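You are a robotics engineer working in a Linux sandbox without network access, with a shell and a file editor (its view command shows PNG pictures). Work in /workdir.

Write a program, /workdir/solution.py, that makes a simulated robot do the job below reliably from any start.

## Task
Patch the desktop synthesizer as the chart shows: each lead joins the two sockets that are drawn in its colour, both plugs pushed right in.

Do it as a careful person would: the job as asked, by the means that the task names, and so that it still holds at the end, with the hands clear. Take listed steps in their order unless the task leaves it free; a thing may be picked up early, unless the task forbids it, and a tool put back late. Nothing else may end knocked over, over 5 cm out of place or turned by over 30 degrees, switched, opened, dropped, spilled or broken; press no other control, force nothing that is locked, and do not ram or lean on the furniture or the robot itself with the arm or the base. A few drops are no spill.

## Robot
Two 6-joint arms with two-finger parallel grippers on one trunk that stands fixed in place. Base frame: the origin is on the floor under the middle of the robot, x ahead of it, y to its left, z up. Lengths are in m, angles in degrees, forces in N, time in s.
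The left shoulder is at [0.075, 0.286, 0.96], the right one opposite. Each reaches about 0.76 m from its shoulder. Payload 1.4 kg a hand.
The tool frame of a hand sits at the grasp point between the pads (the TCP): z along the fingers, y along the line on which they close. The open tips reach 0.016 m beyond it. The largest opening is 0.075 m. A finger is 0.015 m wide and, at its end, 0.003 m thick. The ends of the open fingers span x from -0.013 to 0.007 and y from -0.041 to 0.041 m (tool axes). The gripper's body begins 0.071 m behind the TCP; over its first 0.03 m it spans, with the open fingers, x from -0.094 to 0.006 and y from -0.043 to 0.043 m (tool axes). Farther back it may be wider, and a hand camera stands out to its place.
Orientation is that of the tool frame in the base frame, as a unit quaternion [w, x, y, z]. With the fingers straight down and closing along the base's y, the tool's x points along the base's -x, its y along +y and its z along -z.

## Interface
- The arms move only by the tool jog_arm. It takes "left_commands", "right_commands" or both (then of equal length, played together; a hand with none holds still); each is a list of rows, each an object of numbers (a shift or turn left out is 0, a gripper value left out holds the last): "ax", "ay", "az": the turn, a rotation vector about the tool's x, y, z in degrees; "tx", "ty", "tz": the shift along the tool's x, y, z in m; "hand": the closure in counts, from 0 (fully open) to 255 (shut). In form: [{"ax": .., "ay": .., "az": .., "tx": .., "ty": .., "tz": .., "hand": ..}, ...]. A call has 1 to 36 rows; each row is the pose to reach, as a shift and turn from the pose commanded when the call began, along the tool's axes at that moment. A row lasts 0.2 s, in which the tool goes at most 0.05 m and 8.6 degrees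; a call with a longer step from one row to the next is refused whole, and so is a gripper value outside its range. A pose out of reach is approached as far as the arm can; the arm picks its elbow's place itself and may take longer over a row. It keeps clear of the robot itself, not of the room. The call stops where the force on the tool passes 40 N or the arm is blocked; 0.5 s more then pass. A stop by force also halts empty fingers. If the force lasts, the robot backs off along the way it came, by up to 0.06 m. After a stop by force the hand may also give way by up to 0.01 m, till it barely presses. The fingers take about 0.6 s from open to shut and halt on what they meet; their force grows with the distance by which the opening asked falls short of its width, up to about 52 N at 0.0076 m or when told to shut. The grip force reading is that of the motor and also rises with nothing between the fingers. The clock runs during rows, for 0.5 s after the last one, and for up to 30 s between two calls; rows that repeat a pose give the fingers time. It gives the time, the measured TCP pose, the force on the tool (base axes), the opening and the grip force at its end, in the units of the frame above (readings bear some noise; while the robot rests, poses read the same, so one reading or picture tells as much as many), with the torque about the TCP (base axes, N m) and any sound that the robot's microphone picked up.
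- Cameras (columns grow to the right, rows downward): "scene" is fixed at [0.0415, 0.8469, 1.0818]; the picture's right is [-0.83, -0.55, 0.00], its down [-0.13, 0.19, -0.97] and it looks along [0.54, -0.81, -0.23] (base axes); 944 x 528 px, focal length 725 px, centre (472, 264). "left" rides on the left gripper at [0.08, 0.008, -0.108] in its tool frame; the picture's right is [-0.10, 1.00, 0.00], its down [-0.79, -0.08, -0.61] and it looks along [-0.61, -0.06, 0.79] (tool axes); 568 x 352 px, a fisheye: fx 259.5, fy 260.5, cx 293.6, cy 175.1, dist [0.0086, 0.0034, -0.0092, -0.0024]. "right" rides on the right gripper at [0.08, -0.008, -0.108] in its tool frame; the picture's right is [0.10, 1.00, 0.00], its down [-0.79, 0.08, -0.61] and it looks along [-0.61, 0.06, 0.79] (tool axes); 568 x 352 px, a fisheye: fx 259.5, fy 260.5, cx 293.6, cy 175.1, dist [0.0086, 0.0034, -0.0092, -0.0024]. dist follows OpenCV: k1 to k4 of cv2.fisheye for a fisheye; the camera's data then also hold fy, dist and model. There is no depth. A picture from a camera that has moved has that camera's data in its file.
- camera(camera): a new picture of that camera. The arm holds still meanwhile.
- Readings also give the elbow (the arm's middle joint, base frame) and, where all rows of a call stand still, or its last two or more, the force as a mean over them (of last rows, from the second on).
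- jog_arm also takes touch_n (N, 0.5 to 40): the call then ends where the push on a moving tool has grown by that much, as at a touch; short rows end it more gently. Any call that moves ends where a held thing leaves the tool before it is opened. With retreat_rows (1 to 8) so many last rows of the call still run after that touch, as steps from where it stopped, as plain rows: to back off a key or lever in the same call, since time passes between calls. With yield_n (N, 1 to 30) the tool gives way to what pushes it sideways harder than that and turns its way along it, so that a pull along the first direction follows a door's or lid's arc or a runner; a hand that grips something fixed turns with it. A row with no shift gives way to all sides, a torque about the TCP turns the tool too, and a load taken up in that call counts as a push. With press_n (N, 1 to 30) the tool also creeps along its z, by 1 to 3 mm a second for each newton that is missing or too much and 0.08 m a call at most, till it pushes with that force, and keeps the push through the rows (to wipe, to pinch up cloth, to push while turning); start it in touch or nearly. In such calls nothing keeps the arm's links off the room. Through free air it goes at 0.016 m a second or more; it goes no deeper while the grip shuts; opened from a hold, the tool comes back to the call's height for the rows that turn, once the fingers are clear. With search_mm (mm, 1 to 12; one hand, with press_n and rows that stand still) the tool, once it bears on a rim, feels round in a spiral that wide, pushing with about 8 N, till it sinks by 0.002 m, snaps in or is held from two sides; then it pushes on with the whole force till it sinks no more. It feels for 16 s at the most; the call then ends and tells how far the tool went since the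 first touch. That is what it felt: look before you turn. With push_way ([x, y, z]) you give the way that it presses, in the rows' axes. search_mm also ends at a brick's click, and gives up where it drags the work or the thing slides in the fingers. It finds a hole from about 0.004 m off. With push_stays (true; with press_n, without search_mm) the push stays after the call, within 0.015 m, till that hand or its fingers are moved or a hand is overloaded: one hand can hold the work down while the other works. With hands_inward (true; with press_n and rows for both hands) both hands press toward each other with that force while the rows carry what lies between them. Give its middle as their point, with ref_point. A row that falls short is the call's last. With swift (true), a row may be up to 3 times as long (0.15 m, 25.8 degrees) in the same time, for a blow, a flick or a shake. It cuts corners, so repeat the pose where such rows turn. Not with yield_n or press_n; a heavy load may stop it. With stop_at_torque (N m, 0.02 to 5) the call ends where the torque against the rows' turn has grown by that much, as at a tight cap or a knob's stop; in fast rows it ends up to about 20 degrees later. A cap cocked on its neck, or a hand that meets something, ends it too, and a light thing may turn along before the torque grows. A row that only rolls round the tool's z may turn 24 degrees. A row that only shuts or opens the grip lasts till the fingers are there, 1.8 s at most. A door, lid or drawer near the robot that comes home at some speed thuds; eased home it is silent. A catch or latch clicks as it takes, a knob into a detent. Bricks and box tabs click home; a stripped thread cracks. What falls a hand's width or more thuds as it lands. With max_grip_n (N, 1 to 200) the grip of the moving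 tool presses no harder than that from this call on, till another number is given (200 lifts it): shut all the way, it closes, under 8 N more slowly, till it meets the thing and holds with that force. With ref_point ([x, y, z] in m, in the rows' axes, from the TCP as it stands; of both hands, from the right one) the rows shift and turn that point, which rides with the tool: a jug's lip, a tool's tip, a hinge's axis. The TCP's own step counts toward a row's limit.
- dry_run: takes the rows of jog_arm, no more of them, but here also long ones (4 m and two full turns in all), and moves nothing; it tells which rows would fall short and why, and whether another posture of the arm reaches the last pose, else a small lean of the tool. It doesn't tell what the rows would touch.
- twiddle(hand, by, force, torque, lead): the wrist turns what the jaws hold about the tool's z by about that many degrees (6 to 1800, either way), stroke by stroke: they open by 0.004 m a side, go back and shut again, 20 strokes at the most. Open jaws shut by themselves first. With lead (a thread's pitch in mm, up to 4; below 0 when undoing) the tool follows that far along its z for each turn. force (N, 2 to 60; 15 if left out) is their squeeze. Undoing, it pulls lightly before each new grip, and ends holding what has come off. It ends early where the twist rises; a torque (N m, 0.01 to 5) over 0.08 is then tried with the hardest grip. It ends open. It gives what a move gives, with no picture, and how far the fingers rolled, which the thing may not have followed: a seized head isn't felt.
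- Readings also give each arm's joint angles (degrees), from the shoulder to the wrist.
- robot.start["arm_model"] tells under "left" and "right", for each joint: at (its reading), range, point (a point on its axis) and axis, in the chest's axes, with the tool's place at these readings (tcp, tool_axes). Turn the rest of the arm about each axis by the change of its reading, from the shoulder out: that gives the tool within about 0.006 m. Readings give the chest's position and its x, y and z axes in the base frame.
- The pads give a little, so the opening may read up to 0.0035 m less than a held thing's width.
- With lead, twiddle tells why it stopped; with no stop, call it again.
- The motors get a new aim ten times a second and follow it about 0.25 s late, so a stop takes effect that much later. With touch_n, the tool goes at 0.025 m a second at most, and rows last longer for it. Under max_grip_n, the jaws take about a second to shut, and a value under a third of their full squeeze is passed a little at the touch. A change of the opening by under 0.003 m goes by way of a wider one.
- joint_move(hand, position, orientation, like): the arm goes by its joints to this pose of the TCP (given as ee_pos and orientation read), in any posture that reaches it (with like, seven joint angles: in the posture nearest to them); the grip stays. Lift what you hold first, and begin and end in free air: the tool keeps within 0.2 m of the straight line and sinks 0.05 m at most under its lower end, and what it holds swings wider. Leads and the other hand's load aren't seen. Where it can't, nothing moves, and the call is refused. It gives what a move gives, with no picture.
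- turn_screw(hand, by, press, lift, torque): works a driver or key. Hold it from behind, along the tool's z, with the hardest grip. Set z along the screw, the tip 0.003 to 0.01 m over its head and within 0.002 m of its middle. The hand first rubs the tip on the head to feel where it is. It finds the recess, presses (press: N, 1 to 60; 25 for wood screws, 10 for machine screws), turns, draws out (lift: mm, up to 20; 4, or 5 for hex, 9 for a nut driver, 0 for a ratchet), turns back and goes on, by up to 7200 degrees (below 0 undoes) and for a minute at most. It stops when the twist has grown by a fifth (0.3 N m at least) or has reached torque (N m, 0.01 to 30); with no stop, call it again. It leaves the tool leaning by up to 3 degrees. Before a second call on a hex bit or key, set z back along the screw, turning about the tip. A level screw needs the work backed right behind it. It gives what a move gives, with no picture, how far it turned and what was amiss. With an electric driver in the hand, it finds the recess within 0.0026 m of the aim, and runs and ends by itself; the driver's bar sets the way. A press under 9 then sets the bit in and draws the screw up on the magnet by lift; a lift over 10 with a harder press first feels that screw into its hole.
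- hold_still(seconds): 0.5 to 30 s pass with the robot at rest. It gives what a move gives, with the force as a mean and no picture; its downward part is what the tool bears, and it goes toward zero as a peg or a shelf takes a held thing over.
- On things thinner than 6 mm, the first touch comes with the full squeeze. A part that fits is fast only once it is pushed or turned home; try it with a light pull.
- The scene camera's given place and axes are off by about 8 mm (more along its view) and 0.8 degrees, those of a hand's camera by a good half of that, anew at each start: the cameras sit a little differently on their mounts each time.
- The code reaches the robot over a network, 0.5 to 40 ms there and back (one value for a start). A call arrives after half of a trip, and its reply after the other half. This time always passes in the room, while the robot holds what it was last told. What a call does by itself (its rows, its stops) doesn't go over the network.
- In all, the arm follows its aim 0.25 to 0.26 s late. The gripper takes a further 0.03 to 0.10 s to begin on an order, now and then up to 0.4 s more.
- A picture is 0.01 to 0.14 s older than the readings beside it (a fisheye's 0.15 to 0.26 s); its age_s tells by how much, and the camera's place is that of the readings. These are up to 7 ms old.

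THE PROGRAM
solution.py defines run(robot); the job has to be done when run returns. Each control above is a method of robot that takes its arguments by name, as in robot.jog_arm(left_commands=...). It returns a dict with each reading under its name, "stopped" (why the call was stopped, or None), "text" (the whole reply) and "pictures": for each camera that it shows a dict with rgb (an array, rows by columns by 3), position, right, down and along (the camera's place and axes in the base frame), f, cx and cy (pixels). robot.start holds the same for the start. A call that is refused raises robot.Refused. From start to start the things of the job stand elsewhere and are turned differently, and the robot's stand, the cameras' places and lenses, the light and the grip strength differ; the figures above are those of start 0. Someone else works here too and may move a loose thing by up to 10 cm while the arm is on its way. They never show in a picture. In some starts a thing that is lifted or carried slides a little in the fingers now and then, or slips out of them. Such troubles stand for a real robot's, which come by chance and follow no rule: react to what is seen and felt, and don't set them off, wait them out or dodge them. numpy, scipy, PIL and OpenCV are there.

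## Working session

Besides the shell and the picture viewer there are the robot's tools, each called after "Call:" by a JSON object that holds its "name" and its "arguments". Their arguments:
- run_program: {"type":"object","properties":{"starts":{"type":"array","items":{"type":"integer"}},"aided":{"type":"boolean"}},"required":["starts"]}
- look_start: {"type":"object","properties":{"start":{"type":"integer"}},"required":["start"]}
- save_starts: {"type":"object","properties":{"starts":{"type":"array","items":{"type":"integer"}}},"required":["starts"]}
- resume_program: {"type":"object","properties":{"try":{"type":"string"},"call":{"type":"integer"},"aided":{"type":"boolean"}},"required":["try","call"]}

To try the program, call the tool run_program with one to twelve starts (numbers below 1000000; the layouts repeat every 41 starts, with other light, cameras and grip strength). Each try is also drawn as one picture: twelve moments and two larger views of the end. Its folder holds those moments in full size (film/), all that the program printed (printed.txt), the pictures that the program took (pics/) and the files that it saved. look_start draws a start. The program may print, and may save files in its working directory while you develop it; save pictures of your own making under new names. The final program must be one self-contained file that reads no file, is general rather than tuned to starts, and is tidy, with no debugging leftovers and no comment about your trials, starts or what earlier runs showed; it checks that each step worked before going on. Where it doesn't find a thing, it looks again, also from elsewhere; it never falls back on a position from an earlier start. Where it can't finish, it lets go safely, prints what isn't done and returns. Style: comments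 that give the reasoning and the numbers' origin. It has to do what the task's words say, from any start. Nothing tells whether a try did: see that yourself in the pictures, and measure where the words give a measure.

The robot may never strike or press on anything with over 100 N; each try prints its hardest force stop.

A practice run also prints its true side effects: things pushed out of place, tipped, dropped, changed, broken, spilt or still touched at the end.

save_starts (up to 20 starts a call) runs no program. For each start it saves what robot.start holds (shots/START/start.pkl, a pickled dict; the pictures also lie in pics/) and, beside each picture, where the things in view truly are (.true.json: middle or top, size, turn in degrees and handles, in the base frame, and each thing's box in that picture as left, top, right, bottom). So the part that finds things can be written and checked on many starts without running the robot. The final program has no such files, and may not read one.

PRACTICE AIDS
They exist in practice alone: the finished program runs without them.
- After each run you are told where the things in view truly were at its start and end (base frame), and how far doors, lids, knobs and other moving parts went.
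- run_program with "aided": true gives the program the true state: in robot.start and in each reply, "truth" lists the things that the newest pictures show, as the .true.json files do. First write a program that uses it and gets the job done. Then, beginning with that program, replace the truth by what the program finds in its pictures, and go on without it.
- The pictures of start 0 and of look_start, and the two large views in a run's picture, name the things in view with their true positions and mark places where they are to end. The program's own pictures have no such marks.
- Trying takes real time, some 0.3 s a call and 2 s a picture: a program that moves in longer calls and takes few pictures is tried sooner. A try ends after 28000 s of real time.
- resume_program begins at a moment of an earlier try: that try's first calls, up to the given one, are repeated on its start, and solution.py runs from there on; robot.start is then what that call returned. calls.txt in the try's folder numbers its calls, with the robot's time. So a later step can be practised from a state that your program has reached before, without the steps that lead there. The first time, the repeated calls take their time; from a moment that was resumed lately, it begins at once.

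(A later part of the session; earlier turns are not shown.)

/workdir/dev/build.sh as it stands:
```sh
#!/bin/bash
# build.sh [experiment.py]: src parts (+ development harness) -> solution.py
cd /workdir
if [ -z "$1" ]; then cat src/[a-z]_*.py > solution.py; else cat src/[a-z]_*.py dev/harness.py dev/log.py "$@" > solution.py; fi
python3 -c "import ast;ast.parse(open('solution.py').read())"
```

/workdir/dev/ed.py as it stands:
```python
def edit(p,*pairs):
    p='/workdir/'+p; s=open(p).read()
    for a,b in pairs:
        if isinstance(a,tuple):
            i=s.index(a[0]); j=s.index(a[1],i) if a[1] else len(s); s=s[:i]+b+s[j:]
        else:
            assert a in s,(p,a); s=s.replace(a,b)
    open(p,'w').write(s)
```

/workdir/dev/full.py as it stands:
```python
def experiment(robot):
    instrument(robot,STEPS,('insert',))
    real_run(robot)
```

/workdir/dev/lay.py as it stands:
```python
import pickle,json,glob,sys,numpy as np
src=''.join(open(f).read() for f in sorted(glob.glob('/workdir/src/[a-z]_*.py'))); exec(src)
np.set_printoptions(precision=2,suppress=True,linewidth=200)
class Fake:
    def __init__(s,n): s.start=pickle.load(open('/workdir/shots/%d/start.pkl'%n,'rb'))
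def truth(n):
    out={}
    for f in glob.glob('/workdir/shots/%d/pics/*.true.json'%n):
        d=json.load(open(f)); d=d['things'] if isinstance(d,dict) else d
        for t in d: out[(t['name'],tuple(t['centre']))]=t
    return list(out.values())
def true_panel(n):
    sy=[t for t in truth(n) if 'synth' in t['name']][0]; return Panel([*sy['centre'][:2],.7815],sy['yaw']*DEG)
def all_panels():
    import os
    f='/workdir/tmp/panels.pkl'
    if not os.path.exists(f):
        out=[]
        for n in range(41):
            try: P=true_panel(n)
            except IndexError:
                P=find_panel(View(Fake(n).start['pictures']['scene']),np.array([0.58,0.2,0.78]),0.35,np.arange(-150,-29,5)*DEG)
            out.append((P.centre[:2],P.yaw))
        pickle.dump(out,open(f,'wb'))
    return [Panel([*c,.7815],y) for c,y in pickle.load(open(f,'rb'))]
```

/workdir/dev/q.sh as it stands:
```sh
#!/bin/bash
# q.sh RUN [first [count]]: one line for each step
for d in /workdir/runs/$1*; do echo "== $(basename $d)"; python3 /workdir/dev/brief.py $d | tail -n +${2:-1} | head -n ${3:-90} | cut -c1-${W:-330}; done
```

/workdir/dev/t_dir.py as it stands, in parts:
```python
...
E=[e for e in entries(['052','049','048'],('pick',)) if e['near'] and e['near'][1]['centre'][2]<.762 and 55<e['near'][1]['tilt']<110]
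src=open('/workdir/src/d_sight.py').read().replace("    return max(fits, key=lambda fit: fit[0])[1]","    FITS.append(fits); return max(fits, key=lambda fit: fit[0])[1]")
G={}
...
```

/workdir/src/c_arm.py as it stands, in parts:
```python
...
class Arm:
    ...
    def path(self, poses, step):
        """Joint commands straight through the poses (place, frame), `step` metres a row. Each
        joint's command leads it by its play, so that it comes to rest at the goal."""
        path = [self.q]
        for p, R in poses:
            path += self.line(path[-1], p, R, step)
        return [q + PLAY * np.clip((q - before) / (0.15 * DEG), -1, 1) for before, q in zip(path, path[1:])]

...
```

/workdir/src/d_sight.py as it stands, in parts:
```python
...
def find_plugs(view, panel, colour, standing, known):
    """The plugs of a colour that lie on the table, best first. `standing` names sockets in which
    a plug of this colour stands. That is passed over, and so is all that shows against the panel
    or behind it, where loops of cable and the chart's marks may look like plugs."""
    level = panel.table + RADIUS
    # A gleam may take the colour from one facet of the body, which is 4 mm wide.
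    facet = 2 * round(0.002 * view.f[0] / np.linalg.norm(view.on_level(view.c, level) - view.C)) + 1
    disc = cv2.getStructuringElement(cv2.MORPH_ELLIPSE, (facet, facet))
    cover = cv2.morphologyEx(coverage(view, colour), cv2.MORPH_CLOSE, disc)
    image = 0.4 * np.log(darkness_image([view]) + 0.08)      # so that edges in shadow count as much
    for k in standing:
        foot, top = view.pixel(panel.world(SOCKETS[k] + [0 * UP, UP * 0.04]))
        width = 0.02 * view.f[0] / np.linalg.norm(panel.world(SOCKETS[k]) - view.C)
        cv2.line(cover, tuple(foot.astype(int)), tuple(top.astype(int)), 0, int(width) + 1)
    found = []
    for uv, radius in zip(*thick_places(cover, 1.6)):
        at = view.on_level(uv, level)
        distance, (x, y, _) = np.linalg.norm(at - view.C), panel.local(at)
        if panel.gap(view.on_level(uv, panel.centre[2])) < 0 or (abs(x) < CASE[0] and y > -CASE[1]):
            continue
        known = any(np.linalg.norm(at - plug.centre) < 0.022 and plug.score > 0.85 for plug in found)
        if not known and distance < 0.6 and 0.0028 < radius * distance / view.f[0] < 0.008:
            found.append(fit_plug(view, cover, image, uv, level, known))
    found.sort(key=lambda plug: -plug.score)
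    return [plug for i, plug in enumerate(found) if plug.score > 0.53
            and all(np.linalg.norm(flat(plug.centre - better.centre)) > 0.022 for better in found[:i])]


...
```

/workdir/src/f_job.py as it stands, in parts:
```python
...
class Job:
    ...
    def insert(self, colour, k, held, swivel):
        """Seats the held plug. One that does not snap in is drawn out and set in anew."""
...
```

```bash
cd /workdir; cat > tmp/e1.py <<'EOF'
import sys; sys.path.insert(0,'/workdir/dev')
from ed import edit
edit('src/d_sight.py',
("        known = any(np.linalg.norm(at - plug.centre) < 0.022 and plug.score > 0.85 for plug in found)\n        if not known and","        fitted = any(np.linalg.norm(at - plug.centre) < 0.022 and plug.score > 0.85 for plug in found)\n        if not fitted and"))
EOF
python3 tmp/e1.py; dev/build.sh dev/full.py; ls dev; python3 -c "import pyflakes" ; sed -n 1,40p dev/pv.py
```

```text
an5.py
an6.py
brief.py
build.sh
cal1.py
cal2.py
cal3.py
ck.sh
e1.py
e2.py
e3.py
e4.py
e5.py
e6.py
e7.py
e8.py
e9.py
e_wide.py
ed.py
full.py
harness.py
hv.py
id1.py
landed.py
lay.py
ldck.py
lib0.py
log.py
maps.py
mkstate.sh
mv.py
newtip.py
p.sh
panel1.py
pv.py
q.py
q.sh
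sh.py
state.py
sy.py
t_chart.py
t_chart2.py
t_cmp.py
t_col.py
t_dir.py
t_elbow.py
t_h.py
t_held.py
t_held2.py
t_held3.py
t_lay.py
t_miss.py
t_off.py
t_out.py
t_out2.py
t_panel.py
t_pick.py
t_plug.py
t_reach.py
t_reach2.py
t_reach3.py
t_st.py
t_view.py
tips.py
tp.py
u.py
vis0.py
x1.py
x2.py
x3.py
x4.py
x5.py
x6.py
xs.py
zoom.py
zz.py
from hv import *
E=entries([sys.argv[1]],None); k=float(sys.argv[2]); n=int(sys.argv[3]); ims=[]
for w in sys.argv[4:]:
    for e in E:
        if e['tag'][0][0]+str(e['tag'][1])==w:
            im=cv2.imread(e['file'])[:300,40:530]; im=(255*(im/255.)**.75).astype(np.uint8); im=cv2.resize(im,None,fx=k,fy=k,interpolation=cv2.INTER_AREA)
            cv2.putText(im,w,(4,16),0,.55,(0,255,255),1); ims.append(im)
sheet(ims,n,'/workdir/tmp/a.png')Traceback (most recent call last):
  File "<string>", line 1, in <module>
    import pyflakes
ModuleNotFoundError: No module named 'pyflakes'
```

Call:
{"name": "run_program", "arguments": {"starts": [25,22,10,30,29,1], "aided": true}}

```text
start 25: the program ran to its end; ended at 3841 s after 2195 calls; force stops 0; side effects: none; picture: runs/056_start25/film.png
truly, at the start (base frame, m): red patch lead middle [0.56, 0.004, 0.743]; red patch plug middle [0.384, -0.023, 0.745], turned -76.0 degrees; red patch plug middle [0.736, 0.031, 0.745], turned 103.0 degrees; blue patch lead middle [0.59, -0.078, 0.743]; blue patch plug middle [0.412, -0.076, 0.745], turned -86.0 degrees; blue patch plug middle [0.768, -0.079, 0.745], turned 93.0 degrees; green patch lead middle [0.595, -0.16, 0.743]; green patch plug middle [0.417, -0.16, 0.745], turned -84.0 degrees; green patch plug middle [0.773, -0.16, 0.745], turned 94.0 degrees; yellow patch lead middle [0.595, -0.185, 0.743]; yellow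 patch plug middle [0.417, -0.185, 0.745], turned -84.0 degrees; yellow patch plug middle [0.773, -0.185, 0.745], turned 95.0 degrees; purple patch lead middle [0.595, -0.21, 0.743]; purple patch plug middle [0.417, -0.21, 0.745], turned -84.0 degrees; purple patch plug middle [0.773, -0.21, 0.745], turned 95.0 degrees; desktop synthesizer middle [0.558, 0.304, 0.767], turned -67.0 degrees
truly, at the end (base frame, m): red patch lead middle [0.542, 0.352, 0.815]; red patch plug middle [0.53, 0.394, 0.794], turned 20.0 degrees; red patch plug middle [0.492, 0.338, 0.794], turned 112.0 degrees; blue patch lead middle [0.604, 0.024, 0.747]; blue patch plug middle [0.591, 0.128, 0.745], turned -84.0 degrees; blue patch plug middle [0.69, -0.073, 0.745], turned -96.0 degrees; green patch lead middle [0.573, -0.022, 0.745]; green patch plug middle [0.552, 0.094, 0.746], turned -75.0 degrees; green patch plug middle [0.722, -0.082, 0.745], turned 93.0 degrees; yellow patch lead middle [0.611, 0.078, 0.764]; yellow patch plug middle [0.552, 0.104, 0.752], turned -32.0 degrees; yellow patch plug middle [0.653, -0.049, 0.747], turned 173.0 degrees; purple patch lead middle [0.557, -0.017, 0.745]; purple patch plug middle [0.536, 0.108, 0.746], turned -67.0 degrees; purple patch plug middle [0.702, -0.094, 0.746], turned 83.0 degrees; desktop synthesizer middle [0.557, 0.305, 0.767], turned -68.0 degrees

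start 22: the program ran to its end; ended at 1098 s after 778 calls; force stops 0; side effects: none; picture: runs/056_start22/film.png
truly, at the start (base frame, m): red patch lead middle [0.469, -0.009, 0.743]; red patch plug middle [0.292, 0.006, 0.745], turned -90.0 degrees; red patch plug middle [0.647, -0.023, 0.745], turned 90.0 degrees; blue patch lead middle [0.495, -0.085, 0.743]; blue patch plug middle [0.317, -0.085, 0.745], turned -85.0 degrees; blue patch plug middle [0.673, -0.085, 0.745], turned 94.0 degrees; green patch lead middle [0.495, -0.11, 0.743]; green patch plug middle [0.317, -0.11, 0.745], turned -84.0 degrees; green patch plug middle [0.673, -0.11, 0.745], turned 94.0 degrees; yellow patch lead middle [0.495, -0.135, 0.743]; yellow patch plug middle [0.317, -0.135, 0.745], turned -84.0 degrees; yellow patch plug middle [0.673, -0.135, 0.745], turned 95.0 degrees; purple patch lead middle [0.495, -0.16, 0.743]; purple patch plug middle [0.317, -0.16, 0.745], turned -84.0 degrees; purple patch plug middle [0.673, -0.16, 0.745], turned 95.0 degrees; desktop synthesizer middle [0.48, 0.411, 0.767], turned -90.0 degrees
truly, at the end (base frame, m): red patch lead middle [0.498, 0.505, 0.815]; red patch plug middle [0.489, 0.504, 0.794], turned 2.0 degrees; red patch plug middle [0.432, 0.467, 0.794], turned -153.0 degrees; blue patch lead middle [0.458, 0.342, 0.81]; blue patch plug middle [0.487, 0.319, 0.794], turned 0.0 degrees; blue patch plug middle [0.431, 0.356, 0.794], turned 178.0 degrees; green patch lead middle [0.442, 0.406, 0.808]; green patch plug middle [0.487, 0.393, 0.794], turned -1.0 degrees; green patch plug middle [0.432, 0.43, 0.794], turned -138.0 degrees; yellow patch lead middle [0.511, 0.339, 0.823]; yellow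 patch plug middle [0.431, 0.319, 0.794], turned -2.0 degrees; yellow patch plug middle [0.487, 0.356, 0.794], turned 114.0 degrees; purple patch lead middle [0.509, 0.557, 0.822]; purple patch plug middle [0.489, 0.54, 0.794], turned -1.0 degrees; purple patch plug middle [0.433, 0.541, 0.794], turned -86.0 degrees; desktop synthesizer middle [0.48, 0.411, 0.767], turned -90.0 degrees

start 10: the program ran to its end; ended at 1099 s after 804 calls; force stops 0; side effects: none; picture: runs/056_start10/film.png
truly, at the start (base frame, m): red patch lead middle [0.416, 0.007, 0.744]; red patch plug middle [0.244, -0.031, 0.745], turned -84.0 degrees; red patch plug middle [0.589, 0.049, 0.745], turned 104.0 degrees; blue patch lead middle [0.438, -0.058, 0.743]; blue patch plug middle [0.261, -0.076, 0.745], turned -80.0 degrees; blue patch plug middle [0.615, -0.04, 0.745], turned 100.0 degrees; green patch lead middle [0.421, 0.021, 0.743]; green patch plug middle [0.245, 0.028, 0.745], turned -80.0 degrees; green patch plug middle [0.598, 0.007, 0.745], turned 95.0 degrees; yellow patch lead middle [0.433, -0.118, 0.743]; yellow patch plug middle [0.255, -0.107, 0.745], turned -89.0 degrees; yellow patch plug middle [0.611, -0.129, 0.745], turned 91.0 degrees; purple patch lead middle [0.415, -0.164, 0.743]; purple patch plug middle [0.237, -0.167, 0.745], turned -85.0 degrees; purple patch plug middle [0.593, -0.162, 0.745], turned 95.0 degrees; desktop synthesizer middle [0.442, 0.421, 0.767], turned -85.0 degrees
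truly, at the end (base frame, m): red patch lead middle [0.452, 0.516, 0.816]; red patch plug middle [0.442, 0.514, 0.794], turned 6.0 degrees; red patch plug middle [0.389, 0.472, 0.794], turned -119.0 degrees; blue patch lead middle [0.465, 0.334, 0.811]; blue patch plug middle [0.459, 0.33, 0.794], turned 14.0 degrees; blue patch plug middle [0.399, 0.362, 0.794], turned -176.0 degrees; green patch lead middle [0.418, 0.415, 0.808]; green patch plug middle [0.452, 0.404, 0.794], turned 3.0 degrees; green patch plug middle [0.393, 0.435, 0.794], turned -137.0 degrees; yellow patch lead middle [0.481, 0.349, 0.839]; yellow patch plug middle [0.403, 0.325, 0.794], turned 3.0 degrees; yellow patch plug middle [0.455, 0.367, 0.794], turned 92.0 degrees; purple patch lead middle [0.456, 0.57, 0.821]; purple patch plug middle [0.438, 0.551, 0.794], turned 46.0 degrees; purple patch plug middle [0.382, 0.546, 0.794], turned -122.0 degrees; desktop synthesizer middle [0.442, 0.421, 0.767], turned -85.0 degrees

start 30: the program ran to its end; ended at 1101 s after 775 calls; force stops 0; side effects: none; picture: runs/056_start30/film.png
truly, at the start (base frame, m): red patch lead middle [0.532, -0.035, 0.743]; red patch plug middle [0.354, -0.037, 0.745], turned -84.0 degrees; red patch plug middle [0.71, -0.032, 0.745], turned 95.0 degrees; blue patch lead middle [0.545, -0.085, 0.743]; blue patch plug middle [0.367, -0.085, 0.745], turned -85.0 degrees; blue patch plug middle [0.723, -0.085, 0.745], turned 94.0 degrees; green patch lead middle [0.545, -0.11, 0.743]; green patch plug middle [0.367, -0.11, 0.745], turned -84.0 degrees; green patch plug middle [0.723, -0.11, 0.745], turned 94.0 degrees; yellow patch lead middle [0.545, -0.135, 0.743]; yellow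 patch plug middle [0.367, -0.135, 0.745], turned -84.0 degrees; yellow patch plug middle [0.723, -0.135, 0.745], turned 95.0 degrees; purple patch lead middle [0.545, -0.16, 0.743]; purple patch plug middle [0.367, -0.16, 0.745], turned -84.0 degrees; purple patch plug middle [0.723, -0.16, 0.745], turned 95.0 degrees
truly, at the end (base frame, m): red patch lead middle [0.508, 0.438, 0.813]; red patch plug middle [0.5, 0.481, 0.794], turned 23.0 degrees; red patch plug middle [0.459, 0.428, 0.794], turned 155.0 degrees; blue patch lead middle [0.524, 0.314, 0.81]; blue patch plug middle [0.559, 0.305, 0.794], turned 17.0 degrees; blue patch plug middle [0.494, 0.323, 0.794], turned -162.0 degrees; green patch lead middle [0.5, 0.376, 0.808]; green patch plug middle [0.535, 0.376, 0.794], turned 17.0 degrees; green patch plug middle [0.47, 0.393, 0.794], turned -123.0 degrees; yellow patch lead middle [0.557, 0.303, 0.818]; yellow patch plug middle [0.506, 0.288, 0.794], turned 18.0 degrees; yellow patch plug middle [0.547, 0.34, 0.794], turned -168.0 degrees; purple patch lead middle [0.508, 0.533, 0.829]; purple patch plug middle [0.489, 0.516, 0.794], turned 17.0 degrees; purple patch plug middle [0.436, 0.498, 0.794], turned -64.0 degrees; desktop synthesizer middle [0.522, 0.391, 0.767], turned -72.0 degrees

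start 29: the program ran to its end; ended at 2625 s after 1794 calls; force stops 0; side effects: none; picture: runs/056_start29/film.png
truly, at the start (base frame, m): red patch lead middle [0.485, -0.181, 0.744]; red patch plug middle [0.316, -0.127, 0.745], turned -98.0 degrees; red patch plug middle [0.655, -0.235, 0.745], turned 77.0 degrees; blue patch lead middle [0.492, -0.161, 0.743]; blue patch plug middle [0.316, -0.184, 0.745], turned -80.0 degrees; blue patch plug middle [0.669, -0.162, 0.745], turned 86.0 degrees; green patch lead middle [0.461, -0.297, 0.743]; green patch plug middle [0.283, -0.292, 0.745], turned -87.0 degrees; green patch plug middle [0.639, -0.303, 0.745], turned 91.0 degrees; yellow patch lead middle [0.495, -0.335, 0.743]; yellow patch plug middle [0.317, -0.335, 0.745], turned -84.0 degrees; yellow patch plug middle [0.673, -0.335, 0.745], turned 95.0 degrees; purple patch lead middle [0.495, -0.36, 0.743]; purple patch plug middle [0.317, -0.36, 0.745], turned -84.0 degrees; purple patch plug middle [0.673, -0.36, 0.745], turned 95.0 degrees; desktop synthesizer middle [0.547, 0.193, 0.767], turned -84.0 degrees
truly, at the end (base frame, m): red patch lead middle [0.502, 0.211, 0.813]; red patch plug middle [0.517, 0.249, 0.794], turned -6.0 degrees; red patch plug middle [0.452, 0.232, 0.794], turned 118.0 degrees; blue patch lead middle [0.453, 0.121, 0.814]; blue patch plug middle [0.416, 0.127, 0.794], turned 116.0 degrees; blue patch plug middle [0.457, 0.074, 0.794], turned 158.0 degrees; green patch lead middle [0.488, 0.125, 0.823]; green patch plug middle [0.481, 0.144, 0.794], turned -100.0 degrees; green patch plug middle [0.44, 0.197, 0.794], turned 50.0 degrees; yellow patch lead middle [0.447, 0.085, 0.812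]; yellow patch plug middle [0.404, 0.091, 0.794], turned 111.0 degrees; yellow patch plug middle [0.469, 0.109, 0.794], turned 115.0 degrees; purple patch lead middle [0.553, 0.288, 0.826]; purple patch plug middle [0.528, 0.284, 0.794], turned -23.0 degrees; purple patch plug middle [0.475, 0.302, 0.794], turned -91.0 degrees; desktop synthesizer middle [0.479, 0.164, 0.767], turned -109.0 degrees

start 1: the program ran to its end; ended at 2235 s after 1678 calls; force stops 5, the hardest at 40 N; side effects: none; picture: runs/056_start1/film.png
truly, at the start (base frame, m): red patch lead middle [0.394, -0.141, 0.743]; red patch plug middle [0.216, -0.143, 0.745], turned -85.0 degrees; red patch plug middle [0.572, -0.139, 0.745], turned 95.0 degrees; blue patch lead middle [0.395, -0.185, 0.743]; blue patch plug middle [0.217, -0.185, 0.745], turned -85.0 degrees; blue patch plug middle [0.573, -0.185, 0.745], turned 94.0 degrees; green patch lead middle [0.395, -0.21, 0.743]; green patch plug middle [0.217, -0.21, 0.745], turned -84.0 degrees; green patch plug middle [0.573, -0.21, 0.745], turned 94.0 degrees; yellow patch lead middle [0.395, -0.235, 0.743]; yellow patch plug middle [0.217, -0.235, 0.745], turned -84.0 degrees; yellow patch plug middle [0.573, -0.235, 0.745], turned 95.0 degrees; purple patch lead middle [0.395, -0.26, 0.743]; purple patch plug middle [0.217, -0.26, 0.745], turned -84.0 degrees; purple patch plug middle [0.573, -0.26, 0.745], turned 95.0 degrees; desktop synthesizer middle [0.396, 0.298, 0.767], turned -68.0 degrees
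truly, at the end (base frame, m): red patch lead middle [0.338, 0.388, 0.816]; red patch plug middle [0.328, 0.375, 0.794], turned 33.0 degrees; red patch plug middle [0.3, 0.315, 0.794], turned -3.0 degrees; blue patch lead middle [0.386, 0.251, 0.811]; blue patch plug middle [0.425, 0.218, 0.794], turned 33.0 degrees; blue patch plug middle [0.358, 0.22, 0.794], turned -152.0 degrees; green patch lead middle [0.377, 0.286, 0.811]; green patch plug middle [0.386, 0.281, 0.797], turned 13.0 degrees; green patch plug middle [0.319, 0.283, 0.794], turned -156.0 degrees; yellow patch lead middle [0.425, 0.255, 0.829]; yellow patch plug middle [0.378, 0.189, 0.794], turned 31.0 degrees; yellow patch plug middle [0.406, 0.249, 0.794], turned 114.0 degrees; purple patch lead middle [0.326, 0.469, 0.811]; purple patch plug middle [0.308, 0.418, 0.788], turned 93.0 degrees; purple patch plug middle [0.308, 0.407, 0.794], turned 142.0 degrees; desktop synthesizer middle [0.37, 0.292, 0.767], turned -58.0 degrees
```

```bash
cd /workdir; W=260 dev/q.sh 056_start25 1 28
```

```text
== 056_start25
 ov
#22 red pickl[0.383-0.033]/-172 {l8[5 3 20]t90/-0} tip {l12[-3 -2 26]t13/23} h[-3 -1 25]29 s.51 lay #59ins1 {l14[-4 -1 26]t1/29} h[-3 -1 26]30 s.61 T-0.6 L[0 0 -5] P0/0+14 d-13.8f15(794t2) P1/0+18 d-14.9f15(794t1) P2/0+17 d-16.1f15(794t1) P3/7+14 d-16.8f12(794
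#127 red ov pickl[0.3970.266]/-167 {l32[5 -1 13]t66/0} tip {l36[-8 -2 17]t15/22} h[-8 0 17]38 s.48 #160ins10 {l38[-8 0 17]t1/37} h[-8 0 17]38 s.59 T-0.5 L[0 -1 -5] P0/0+12 d-13.8f3(794t2) P1/0+18 d-14.7f3(794t1)
#187 purple pickr[0.417-0.217]/180 ST lay pickl[0.420.09]/180 {l48[8 0 20]t90/0} tip
  scene share 1.1097560975609757 <#236 the held thing left the tool> {l50[12 0 9]t69/22} #239 !! tip_up: the left hand does not hold the purple plug
   DOWN
#242 purple ov pickl[0.5830.092]/108 {l54[30 7 4]t73/23} #254 !! pick: the purple plug is no longer where it was
   DOWN
#257 purple ov pickl[0.5830.092]/107 {l57[36 1 22]t73/24} #266 !! pick: the purple plug cannot be gripped as it lies
   DOWN
#269 purple ov ov ov ov pickl[0.5660.087]/112 {l59[32 5 22]t73/24} #287 !! pick: the purple plug is no longer where it was
   DOWN
#290 purple ov pickl[0.5830.091]/107
  scene share 1.0975609756097562 OFF:l62 {l63[40 2 1]t75/24} #303 !! pick: the purple plug is no longer where it was
   DOWN
#306 purple ov pickl[0.5820.092]/107 {l66[39 1 26]t74/24} #315 !! pick: the purple plug cannot be gripped as it lies
   DOWN
#318 purple ov pickl[0.5810.096]/106 {l68[36 5 23]t74/24} #330 !! pick: the purple plug cannot be gripped as it lies
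   DOWN
#333 purple ov ov ov ov pickl[0.5690.085]/116
  scene share 1.0975609756097562
  scene share 1.0975609756097562 OFF:l70 {l70[35 4 22]t74/24} #353 !! pick: the purple plug is no longer where it was
   DOWN
#356 green ov ov pickr[0.423-0.164]/180 ST lay pickl[0.420.09]/180 {l73[0 -13 23]t90/0} tip
  scene share 1.0975609756097562 OFF:l74
  scene share 1.0975609756097562 OFF:l75 <#409 the held thing left the tool> {l75[-9 10 9]t67/23} #412 !! tip_up: the left hand does not hold the green plug
   DOWN
#415 green ov
```

```bash
cd /workdir; W=300 dev/q.sh 056_start29 1 45
```

```text
== 056_start29
 ov
#22 red pickl[0.307-0.124]/163 {l8[16 2 26]t90/8} tip {l12[0 1 22]t15/23} h[0 0 22]21 s.46 lay #59ins1 {l14[-1 0 22]t2/21} h[0 0 22]20 s.65 T-0.3 L[0 0 -7] P0/0+13 d-13.8f15(794t0) P1/0+18 d-14.f15(794t0)
#86 red ov pickl[0.350.261]/177 {l25[7 -2 17]t71/0} tip {l29[-5 1 19]t7/22} h[-4 0 18]28 s.55 #119ins10 {l31[-5 0 19]t1/28} h[-5 0 18]29 s.60 T-0.3 L[-1 0 -4] P0/0+15 d-13.9f8(794t0) P1/0+17 d-14.1f8(794t0)
#146 purple pickr[0.316-0.357]/-176 ST lay pickl[0.330.]/180 {l41[9 0 16]t73/0} tip {l45[2 1 16]t18/23} h[0 0 17]15 s.37 lay #207ins0 {l47[0 0 15]t3/16} h[0 0 16]15 s.65 T-1.7 L[0 -1 -8] P0/0+15 d-13.5f10(794t2) P1/0+18 d-14.f10(794t1)
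#234 purple ov pickl[0.4020.427]/-179 {l58[8 0 21]t90/-0} tip {l62[-3 0 23]t5/22} h[-2 0 22]27 s.51 #267ins8 {l64[-3 0 22]t0/27} h[-3 0 22]28 s.57 T-0.1 L[0 -1 -6] P0/0+14 d-13.8f12(794t1) P1/0+19 d-14.4f12(794t1)
#294 green pickr[0.28-0.288]/176 ST lay pickl[0.330.]/180 {l74[9 1 22]t90/0} tip {l78[-3 0 21]t17/23} h[-3 0 19]32 s.54 lay #355ins4 {l80[-4 0 20]t2/32} h[-2 0 19]32 s.56 T0.4 L[1 0 -7] P0/0+14 d-13.8f10(794t2) P1/0+18 d-14.2f10(794t2)
#382 green ov pickl[0.3590.118]/149 {l91[10 -2 16]t77/-0} tip {l95[-2 0 21]t19/23} h[-2 0 20]25 s.53 #415ins11 {l97[-3 0 20]t1/25} h[-2 0 20]29 s.61 T-0.6 L[0 -2 -7] P0/0+13 d-13.7f11(794t2) P1/0+19 d-14.f12(794t0)
#444 blue pickr[0.307-0.181]/-173 ST lay pickl[0.330.]/180 {l108[8 -1 16]t73/-0} tip {l112[0 0 17]t17/23} h[0 0 16]16 s.41 DOWN ST lay
#509 blue ov pickr[0.3380.017]/-90 ST lay pickl[0.330.]/180 {l115[8 0 21]t90/-0} tip {l117[9 1 10]t68/23} #562 !! tip_up: the left hand does not hold the blue plug
   DOWN
#565 blue ov ov pickr[0.475-0.22]/-42 ST lay {r23[-11 2 21]t90/-0} #589 !! lay: no way to lay the blue lead
   {r23[-11 2 21]t90/-0} #589 !! lay_loose: no way to lay the blue lead
   DOWN ST lay
#599 blue ov pickl[0.290.131]/70 {l120[7 2 20]t90/-0} tip {l124[-2 1 19]t15/23} h[-1 0 18]28 s.46 lay #638ins6 {l126[-2 0 18]t1/28} h[-2 0 18]30 s.56 T-0.6 L[0 -2 -8] P0/0+14 d-13.8f9(794t1) P1/0+19 d-14.5f9(794t1)
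#665 blue ov ov ov ov ov ov UNPLUG STANDING D6:-12 D9:-11 D12:-10 <#693 heard: pop> D15:60 lay #700ins6 {l146[1 -1 22]t1/28} h[2 0 20]27 s.45 T0.4 L[0 0 -8] P0/0-14 d-12.2f16(796t1) P1/0+20 d-13.9f14(794t1) P2/0+18 d-15.4f14(795t1) P3/7+17 d-16.f13(795t7) P4/0+21 d-17.2f13(794t3) P5/0+17 d-18.8f10(7
#766 blue ov ov ov ov ov ov UNPLUG STANDING D6:-12 D9:-11 D12:-10 <#794 heard: pop> D15:62 lay #801ins6 {l173[-3 -1 22]t1/27} h[-2 0 20]28 s.53 T-0. L[0 -1 -8] P0/0-16 d-11.6f13(796t2) P1/0+20 d-14.f11(794t2) P2/0+19 d-14.9f11(794t1)
#832 blue ov ov ov ov ov ov UNPLUG STANDING D6:-12 D9:-11 D12:-9 <#860 heard: pop> D15:58 lay #867ins6 {l194[0 0 22]t1/27} h[1 0 21]28 s.46 T-0. L[0 -1 -8] P0/0+13 d-13.9f14(794t0) P1/0+18 d-14.8f14(794t0)
#894 blue ov ov ov ov ov ov UNPLUG STANDING D6:-12 D9:-11 D12:-10 <#922 heard: pop> D15:58 lay #929ins6 {l214[-4 0 20]t0/27} h[-3 0 18]27 s.54 T0.4 L[0 -1 -8] P0/0-16 d-12.2f12(796t1) P1/0+20 d-14.1f10(794t1) P2/0+18 d-15.8f10(794t1) P3/7+18 d-16.1f9(795t8) P4/0+22 d-15.9f11(796t3) P5/0+18 d-18.6f9(
#995 yellow pickr[0.307-0.329]/-170 ST lay pickl[0.3450.]/180 {l231[10 1 19]t73/0} tip {l235[-1 0 15]t16/23} h[0 0 15]19 s.46 lay #1056ins14 {l237[1 -1 16]t2/20} h[-1 0 15]18 s.36 T-0.9 L[0 0 -8] P0/0+14 d-13.8f8(794t1) P1/0+19 d-14.5f8(794t1)
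#1083 yellow ov pickl[0.3260.075]/-177 {l248[7 0 19]t78/-0} tip {l252[-3 0 21]t14/23} h[-3 0 20]27 s.47 #1116ins5 {l254[-4 0 21]t2/28} h[-3 0 20]27 s.60 T-0.5 L[0 -1 -8] P0/0+16 d-13.9f11(794t1) P1/0+19 d-14.4f11(794t1) INSPECT
  inspect {1: 'red', 10: 'red', 0: 'purple', 8: 'purple', 4: 'green', 11: 'green', 6: 'blue', 14: 'yellow', 5: 'yellow'}
#1149 blue ov ov ov ov ov ov UNPLUG STANDING D6:-12 D9:-11 D12:-10 <#1177 heard: pop> D15:37 lay <#1181 heard: pop> #1184ins6
  scene share 0.0975609756097561
  panel moved [-0.069 -0.026 0.002] OFF:l276 {l279[0 -1 22]t13/28} h[2 0 19]31 s.55 T0.4 L[0 0 0] L[0 3 -3] P0/0-16 d-7.6f19(800t12) P1/0-20 d-8.f18(800t13) P2/0-19 d-8.1f18(800t13) P3/7+16 d-13.6f12(794t0) P4/0+23 d-13.3f13(794t3) P5/0+17 d-14.2f13(794t1)
#1239 blue ov ov ov pickl[0.3460.185]/49 {l299[11 2 20]t86/0} tip <#1270 the held thing left the tool> {l301[10 2 8]t69/22} #1271 !! tip_up: the left hand does not hold the blue plug
   DOWN
#1274 blue ov pickl[0.3330.018]/118 {l305[5 1 18]t75/-0} tip {l309[-5 2 20]t9/22} h[-4 0 20]30 s.54 #1307ins13 {l311[-4 0 20]t2/29} h[-4 -1 20]30 s.53 T-0.6 L[1 0 -5] P0/0+13 d-13.9f9(794t0) P1/0+19 d-14.f9(794t1) INSPECT
  inspect {1: 'red', 10: 'red', 0: 'purple', 8: 'purple', 4: 'green', 11: 'green', 5: 'yellow', 6: 'blue', 13: 'blue'}
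#1340 yellow STANDING ov ov ov ov ov ov UNPLUG STANDING D6:-13 D9:-12 D12:-12 <#1373 heard: pop> D15:42 lay #1380ins5 {l336[-6 0 20]t1/26} h[-4 0 19]25 s.60 T0. L[0 -1 -7] P0/0+13 d-12.4f12(796t2) P1/0+19 d-14.1f11(796t3) P2/0+18 d-15.8f11(796t2) P3/7+14 d-17.f10(797t3) P4/0+22 d-18.f10(795t6) P5/0+
#1445 yellow STANDING ov ov ov ov ov ov UNPLUG STANDING D6:-13 D9:-12 D12:-11 D15:-8 <#1479 heard: pop> D18:67 lay #1486ins5 {l365[-5 -1 22]t3/27} h[-3 0 21]28 s.59 T-0.2 L[0 0 -6] P0/0+14 d-13.9f12(794t0) P1/0+18 d-13.9f12(794t0)
#1513 yellow STANDING ov ov ov ov ov ov UNPLUG STANDING D6:-12 D9:-12 D12:-11 D15:-8 <#1547 heard: pop> D18:66 lay #1554ins5 {l387[-3 -1 22]t0/27} h[-4 0 22]28 s.59 T-0.9 L[0 0 -7] P0/0+14 d-13.9f12(794t1) P1/0+18 d-14.3f12(794t0)
#1581 yellow STANDING ov ov ov ov ov ov UNPLUG STANDING D6:-13 D9:-12 D12:-11 <#1614 heard: pop> D15:40 lay #1621ins5 {l409[-7 0 21]t0/26} h[-4 0 20]25 s.65 T-0.3 L[0 -1 -6] P0/0+15 d-13.9f10(794t0) P1/0+21 d-14.2f10(794t0)
#1648 yellow STANDING ov ov ov ov ov ov UNPLUG STANDING D6:-13 D9:-12 D12:-12 D15:-8 <#1682 heard: pop> D18:68 lay #1689ins5 {l431[-3 0 22]t1/27} h[-3 0 21]27 s.62 T-0.4 L[0 0 -7] P0/0+16 d-14.f11(794t0) P1/0+20 d-14.3f11(794t0)
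#1716 yellow STANDING ov ov pickl[0.3460.011]/101 {l446[16 2 17]t72/0} tip {l450[-3 2 21]t3/22} h[-1 0 20]26 s.51 #1759ins14 {l452[-4 0 21]t1/25} h[-2 -1 21]25 s.50 T-0.5 L[2 0 -8] P0/0+14 d-13.7f13(794t2) P1/0+18 d-14.3f13(794t2) INSPECT
  inspect {1: 'red', 10: 'red', 0: 'purple', 8: 'purple', 11: 'green', 6: 'blue', 13: 'blue', 5: 'yellow', 14: 'yellow'}
  Not done: these leads are not patched: green
  calls 1794
```

```bash
cd /workdir; sed -n '/^#187/,/^#243/p' runs/056_start25/printed.txt | grep -v "dry" | cut -c1-170 | head -50; cd dev; python3 pv.py 056_start25 0.75 4 l48 l49 l50 l51 l54 l73 l74 l75
```

```text
#187 plug_in purple
#189  pick right purple [ 0.417 -0.217]/180 1
#192      r6 - pur [ 5.8  1.9 73.2] tilt 90 lean -0 z 745 @pic
#195      r7 - pur [ 8.3  1.9 37.8] tilt 90 lean 0 z 745 @pic
#198      r8 - pur [ 6.3  3.3 19.7] tilt 90 lean -0 z 745 @pic
#202  lay_loose right purple 1 -0.00
#202   lay right purple 0.34 0.05
#212  pick left purple [0.42 0.09]/180 1
#215      l46 - pur [ 7.6  8.2 71.7] tilt 90 lean 1 z 746 @pic
#218      l47 - pur [ 4.8 -0.2 36.3] tilt 90 lean 0 z 746 @pic
#221      l48 - pur [ 8.2  0.5 20. ] tilt 90 lean 0 z 746 @pic
#225  tip_up purple 1
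   tilt 15
#228      l49 18/18 1/1 h0 pur [11.6  0.2  8.1] tilt 69 lean 23 z 826 @tip
   scene share 1.1097560975609757
#231      l50 18/18 7/7 h1 pur [12.  -0.4  8.8] tilt 69 lean 22 z 781 @tip
   |#236 stopped in row 4 (left hand): the held thing left the tool; the commanded pose is now the measured one
#239 !! tip_up: the left hand does not hold the purple plug
#239 !! plug_in: the left hand does not hold the purple plug
#239 put_down left purple
#242 plug_in purple
#242  overview left [0.59  0.081 0.831]
#244      l51 16/16 40/40 h9  @ove
#245  pick left purple [0.583 0.092]/108 1
#248      l52 18/18 4/4 h0 pur [38.4  2.3 63.9] tilt 73 lean 24 z 749 @pic
#251      l53 15/15 3/4 h0 pur [36.5  3.2 23.9] tilt 73 lean 24 z 749 @pic
#254      l54 15/15 4/4 h1 pur [30.   7.3  3.8] tilt 73 lean 23 z 749 @pic
#254 !! pick: the purple plug is no longer where it was
#254 !! plug_in: the purple plug is no longer where it was
#254 put_down left purple
#257 plug_in purple
#257  overview left [0.583 0.073 0.743]
#259      l55 18/18 37/37 h9  @ove
#260  pick left purple [0.583 0.092]/107 1
#263      l56 18/18 4/4 h0 pur [39.8  3.6 61.5] tilt 73 lean 24 z 749 @pic
#266      l57 15/15 3/4 h0 pur [36.   1.3 21.7] tilt 73 lean 24 z 749 @pic
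#266 !! pick: the purple plug cannot be gripped as it lies
#266 !! plug_in: the purple plug cannot be gripped as it lies
#266 put_down left purple
#269 plug_in purple
#269  overview right [ 0.693 -0.07   0.742]
#273      r9 18/21 56/59 h0  @ove
#273  overview right [ 0.3  -0.15  0.  ]
#275      r10 -  @ove
#275  overview right [0.32 0.   0.  ]
#277      r11 -  @ove
#277  overview right [ 0.32 -0.33  0.  ]
#279      r12 -  @ove
#281  pick left purple [0.566 0.087]/112 1
#284      l58 18/18 7/7 h1 pur [27.3 20.5 65. ] tilt 73 lean 16 z 749 @pic
```

View /workdir/tmp/a.png

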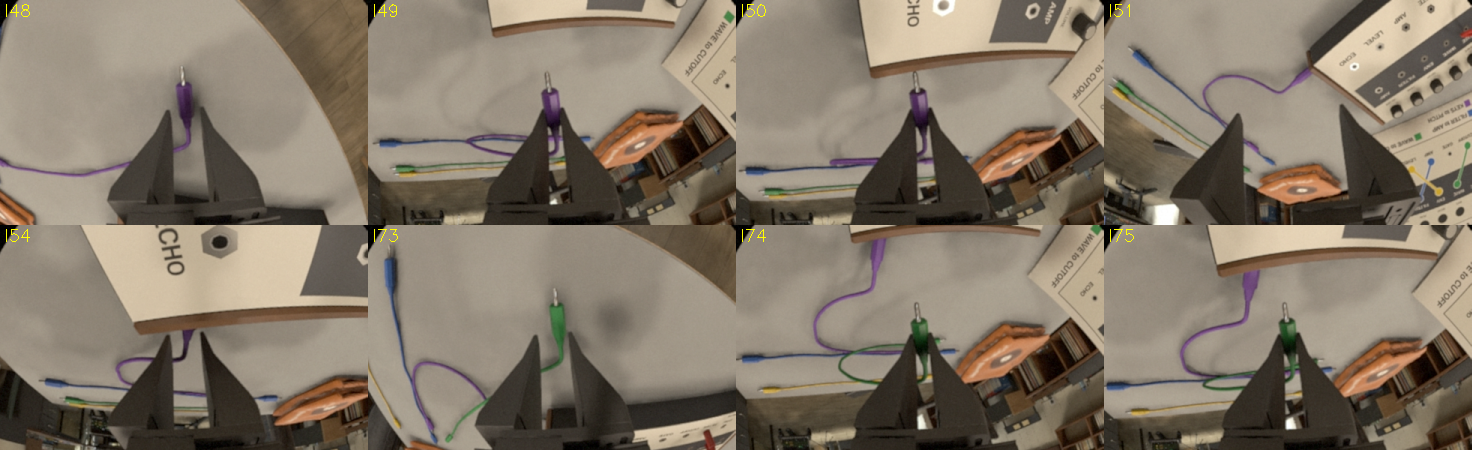

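```bash
cd /workdir; cat dev/mv.py; cat dev/hv.py; sed -n 50,149p src/b_panel.py
```

```text
from lay import *
run,a,b=sys.argv[1],int(sys.argv[2]),int(sys.argv[3])
d=glob.glob('../runs/%s*'%run)[0]; M=pickle.load(open(d+'/moves.pkl','rb'))
A={n:Arm(Fake(int(d.split('start')[1])%41),n) for n in ('left','right')}
np.set_printoptions(precision=1)
for m in M:
    if a<=m['n']<=b:
        f=lambda q:A[m['arm']].forward(q)[0]*1e3
        print(m['n'],m['o'][:2],'rows',len(m['path']),'cmd step',f(m['path'][-1])-f(m['a0']),'moved',f(m['q'])-f(m['q0']),'F',m['force'],'lag',(m['path'][-1]-m['q'])/DEG)
from lay import *
from u import loadpic, sheet, plots
import os
def entries(runs,where=('insert',)):
    out=[]
    for r in runs:
        for d in sorted(glob.glob('/workdir/runs/%s*'%r)):
            if not os.path.exists(d+'/log.pkl'): continue
            L=pickle.load(open(d+'/log.pkl','rb')); fs={a:sorted(glob.glob(d+'/pics/*_%s.png'%a),key=lambda f:int(os.path.basename(f).split('_')[0])) for a in ('left','right')}
            for e in L:
                if where and not (e.get('where') and e['where'][-1] in where): continue
                a,i=e['tag']; f=fs[a][i-1+(len(fs[a])>0 and os.path.basename(fs[a][0]).startswith('000'))] if i<=len(fs[a]) else None
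                if f: e['file']=f; e['run']=os.path.basename(d); out.append(e)
    return out
def view_of(e):
    v=View(loadpic(e['file'])); v.R,v.C,v.hand,v.white,v.opening=e['R'],e['C'],e['hand'],e['white'],e['opening']; return v
if __name__=='__main__':
    E=entries([sys.argv[1]],None); want=list(map(int,sys.argv[2:])); ims=[]
    for e in E:
        if e['tag'][0]=='left' and e['tag'][1] in want:
            v=view_of(e); im=v.rgb[105:255,255:325,::-1]; im=(255*(im/255.)**.55).astype(np.uint8); im=cv2.resize(im,None,fx=3.5,fy=3.5,interpolation=cv2.INTER_CUBIC)
            cv2.putText(im,str(e['tag'][1]),(4,16),0,.55,(0,255,255),1); ims.append(im)
    sheet(ims,6,'/workdir/tmp/a.png')
    """Coarse search: the view, laid flat at the panel's height, is correlated with the
    pattern of cream face, dark stripe and dark surround. Returns the best few places."""
    cell, size = 0.004, 0.2
    grid = ground_grid(near, reach + size, cell)
    seen = sample(cv2.GaussianBlur(view.log, (0, 0), 1.2), view.pixel(grid))
    seen = np.where(np.isnan(seen), np.nanmedian(view.log), seen).astype(np.float32)
    scores = []
    for yaw in yaws:
        x, y, _ = np.moveaxis(ground_grid(np.zeros(3), size, cell) @ turn(UP * yaw), -1, 0)
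        face = (abs(x) < FACE_X) & (abs(y) < CASE[1])
        band = (abs(x) < BAND_X) & (y > BAND_Y[0]) & (y < BAND_Y[1])
        knobs = (x > -0.065) & (x < 0.14) & (y > 0.055)
        used = (abs(x) < CASE[0] + 0.002) & (y < CASE[1]) & (y > -CASE[1] - 0.008) & ~knobs
        score = cv2.matchTemplate(seen, (face & ~band).astype(np.float32), cv2.TM_CCOEFF_NORMED,
                                  mask=used.astype(np.float32))
        scores.append(np.where(np.abs(np.nan_to_num(score, nan=9)) <= 1, score, -1))
    scores, half, found = np.array(scores), round(size / cell), []
    for _ in range(count):
        i, r, c = np.unravel_index(scores.argmax(), scores.shape)
        found.append(Panel(grid[r + half, c + half], yaws[i]))
        scores[:, max(r - 8, 0):r + 9, max(c - 8, 0):c + 9] = -1
    return found


def find_edges(view, pixel, reach, visible):
    """The strongest dark-to-bright step within `reach` px of each visible edge point."""
    at = pixel(EDGE_POINTS)
    along = unit(pixel(EDGE_POINTS + np.cross(EDGE_NORMALS, UP) * 1e-3) - at)
    normal = along[:, ::-1] * [1, -1]
    normal *= np.sign(((pixel(EDGE_POINTS + EDGE_NORMALS * 1e-3) - at) * normal).sum(1))[:, None]
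    steps = np.arange(-reach - 3, reach + 3.1, 0.5)
    strips = (at[:, None, None] + normal[:, None, None] * steps[:, None]
              + along[:, None, None] * np.arange(-2, 3)[:, None, None])
    profile = sample(view.grey, strips).mean(1)
    steps = steps[3:-3]
    place, _ = peaks((profile[:, 6:] - profile[:, :-6]) * (1 - 0.3 * (steps / (reach + 3)) ** 2))
    ratio = (profile[:, 6:] / profile[:, :-6])[np.arange(len(at)), np.round(place).astype(int)]
    found = np.flatnonzero((np.nan_to_num(ratio) > 1.35) & visible)
    return found, (at + normal * (steps[0] + place / 2)[:, None])[found], normal[found]


def find_holes(view, pixel, reach):
    """Open sockets: a 4 mm spot that is darker than its nut nearly all the way round."""
    ring = np.array([heading(a) for a in np.arange(12) * np.pi / 6])
    steps = np.arange(-reach, reach + 0.1, 0.5)
    shifts = np.stack(np.meshgrid(steps, steps), -1)[:, :, None]
    found, places = [], []
    for k, hole in enumerate(SOCKETS):
        inner = sample(view.log, shifts + pixel(hole + np.vstack([ring[::2] * 0.0012, 0 * UP]))).mean(-1)
        outer = sample(view.log, shifts + pixel(hole + ring * 0.0035))
        score = np.nan_to_num(outer.mean(-1) - inner)
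        at = np.unravel_index(score.argmax(), score.shape)
        inside = 0 < min(at) and max(at) < len(steps) - 1
        if inside and score[at] > 0.15 and np.sort(outer[at])[1] - inner[at] > 0.08:
            found.append(k)
            place = peaks(np.array([score[at[0]], score[:, at[1]]]))[0]
            places.append(pixel(hole) + place / 2 - reach)
    return np.array(found, int), np.reshape(places, (-1, 2))


def track_panel(view, panel, prior_cov, reaches, x=np.zeros(6)):
    """Fits the camera's pose to the panel's edges and holes, from the correction x on (turn
    about the camera, shift; world axes). Returns the correction, its information, and the share
    of the visible panel that agrees with it; None for that share if too little is visible."""
    def projection(x):
        R, C = turn(x[:3]) @ view.R, view.C + x[3:]
        return lambda local: view.pixel(panel.world(local), R, C)

    def residuals(x):
        pixel = projection(x)
        return np.r_[((pixel(EDGE_POINTS[edges]) - edge_at) * normals).sum(1),
                     (pixel(SOCKETS[holes]) - hole_at).ravel()]

    prior_info = np.linalg.inv(prior_cov)
    visible = view.shows(view.C + (panel.world(EDGE_POINTS) - view.C - x[3:]) @ turn(x[:3]))
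    if visible.sum() < 18:
        return x, prior_info, None
    holes, hole_at = np.zeros(0, int), np.zeros((0, 2))
    for reach in reaches:
        edges, edge_at, normals = find_edges(view, projection(x), reach, visible)
        if reach <= 5:
            holes, hole_at = find_holes(view, projection(x), reach)
        x, info = robust_fit(residuals, x, prior_info, [max(0.6, reach / k) for k in (1.5, 2.5, 4, 6)])
    fits = np.abs(residuals(x)) < 0.8
    edges, holes = edges[fits[:len(edges)]], fits[len(edges):].reshape(-1, 2).all(1).sum()
    # The long edges also fit a panel that is shifted along them, so the ends count apart.
    groups = [EDGE_NORMALS[:, axis] != 0 for axis in (0, 1)]
    view.counts = [(int(g[edges].sum()), int((g & visible).sum())) for g in groups], int(holes)
    return x, info, min((g[edges].sum() + holes + 1) / ((g & visible).sum() + 2) for g in groups)


def find_panel(view, near, reach, yaws, heights=(0.0,)):
    """The panel as this view alone places it, within `reach` of `near`; or None."""
    prior, best = np.diag([2 * DEG] * 2 + [3 * DEG] + [0.015] * 3) ** 2, (0.7, None)
    for height in heights:
        for panel in search_panel(view, near + UP * height, reach, yaws, 1 + int(reach / 0.07)):
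            x, _, share = track_panel(view, panel, prior, (18, 9, 4, 2.5))
            if share is not None and share > best[0]:
                best = (share, Panel(view.C + (panel.centre - view.C - x[3:]) @ turn(x[:3]), panel.yaw - x[2]))
    return best[1]
```

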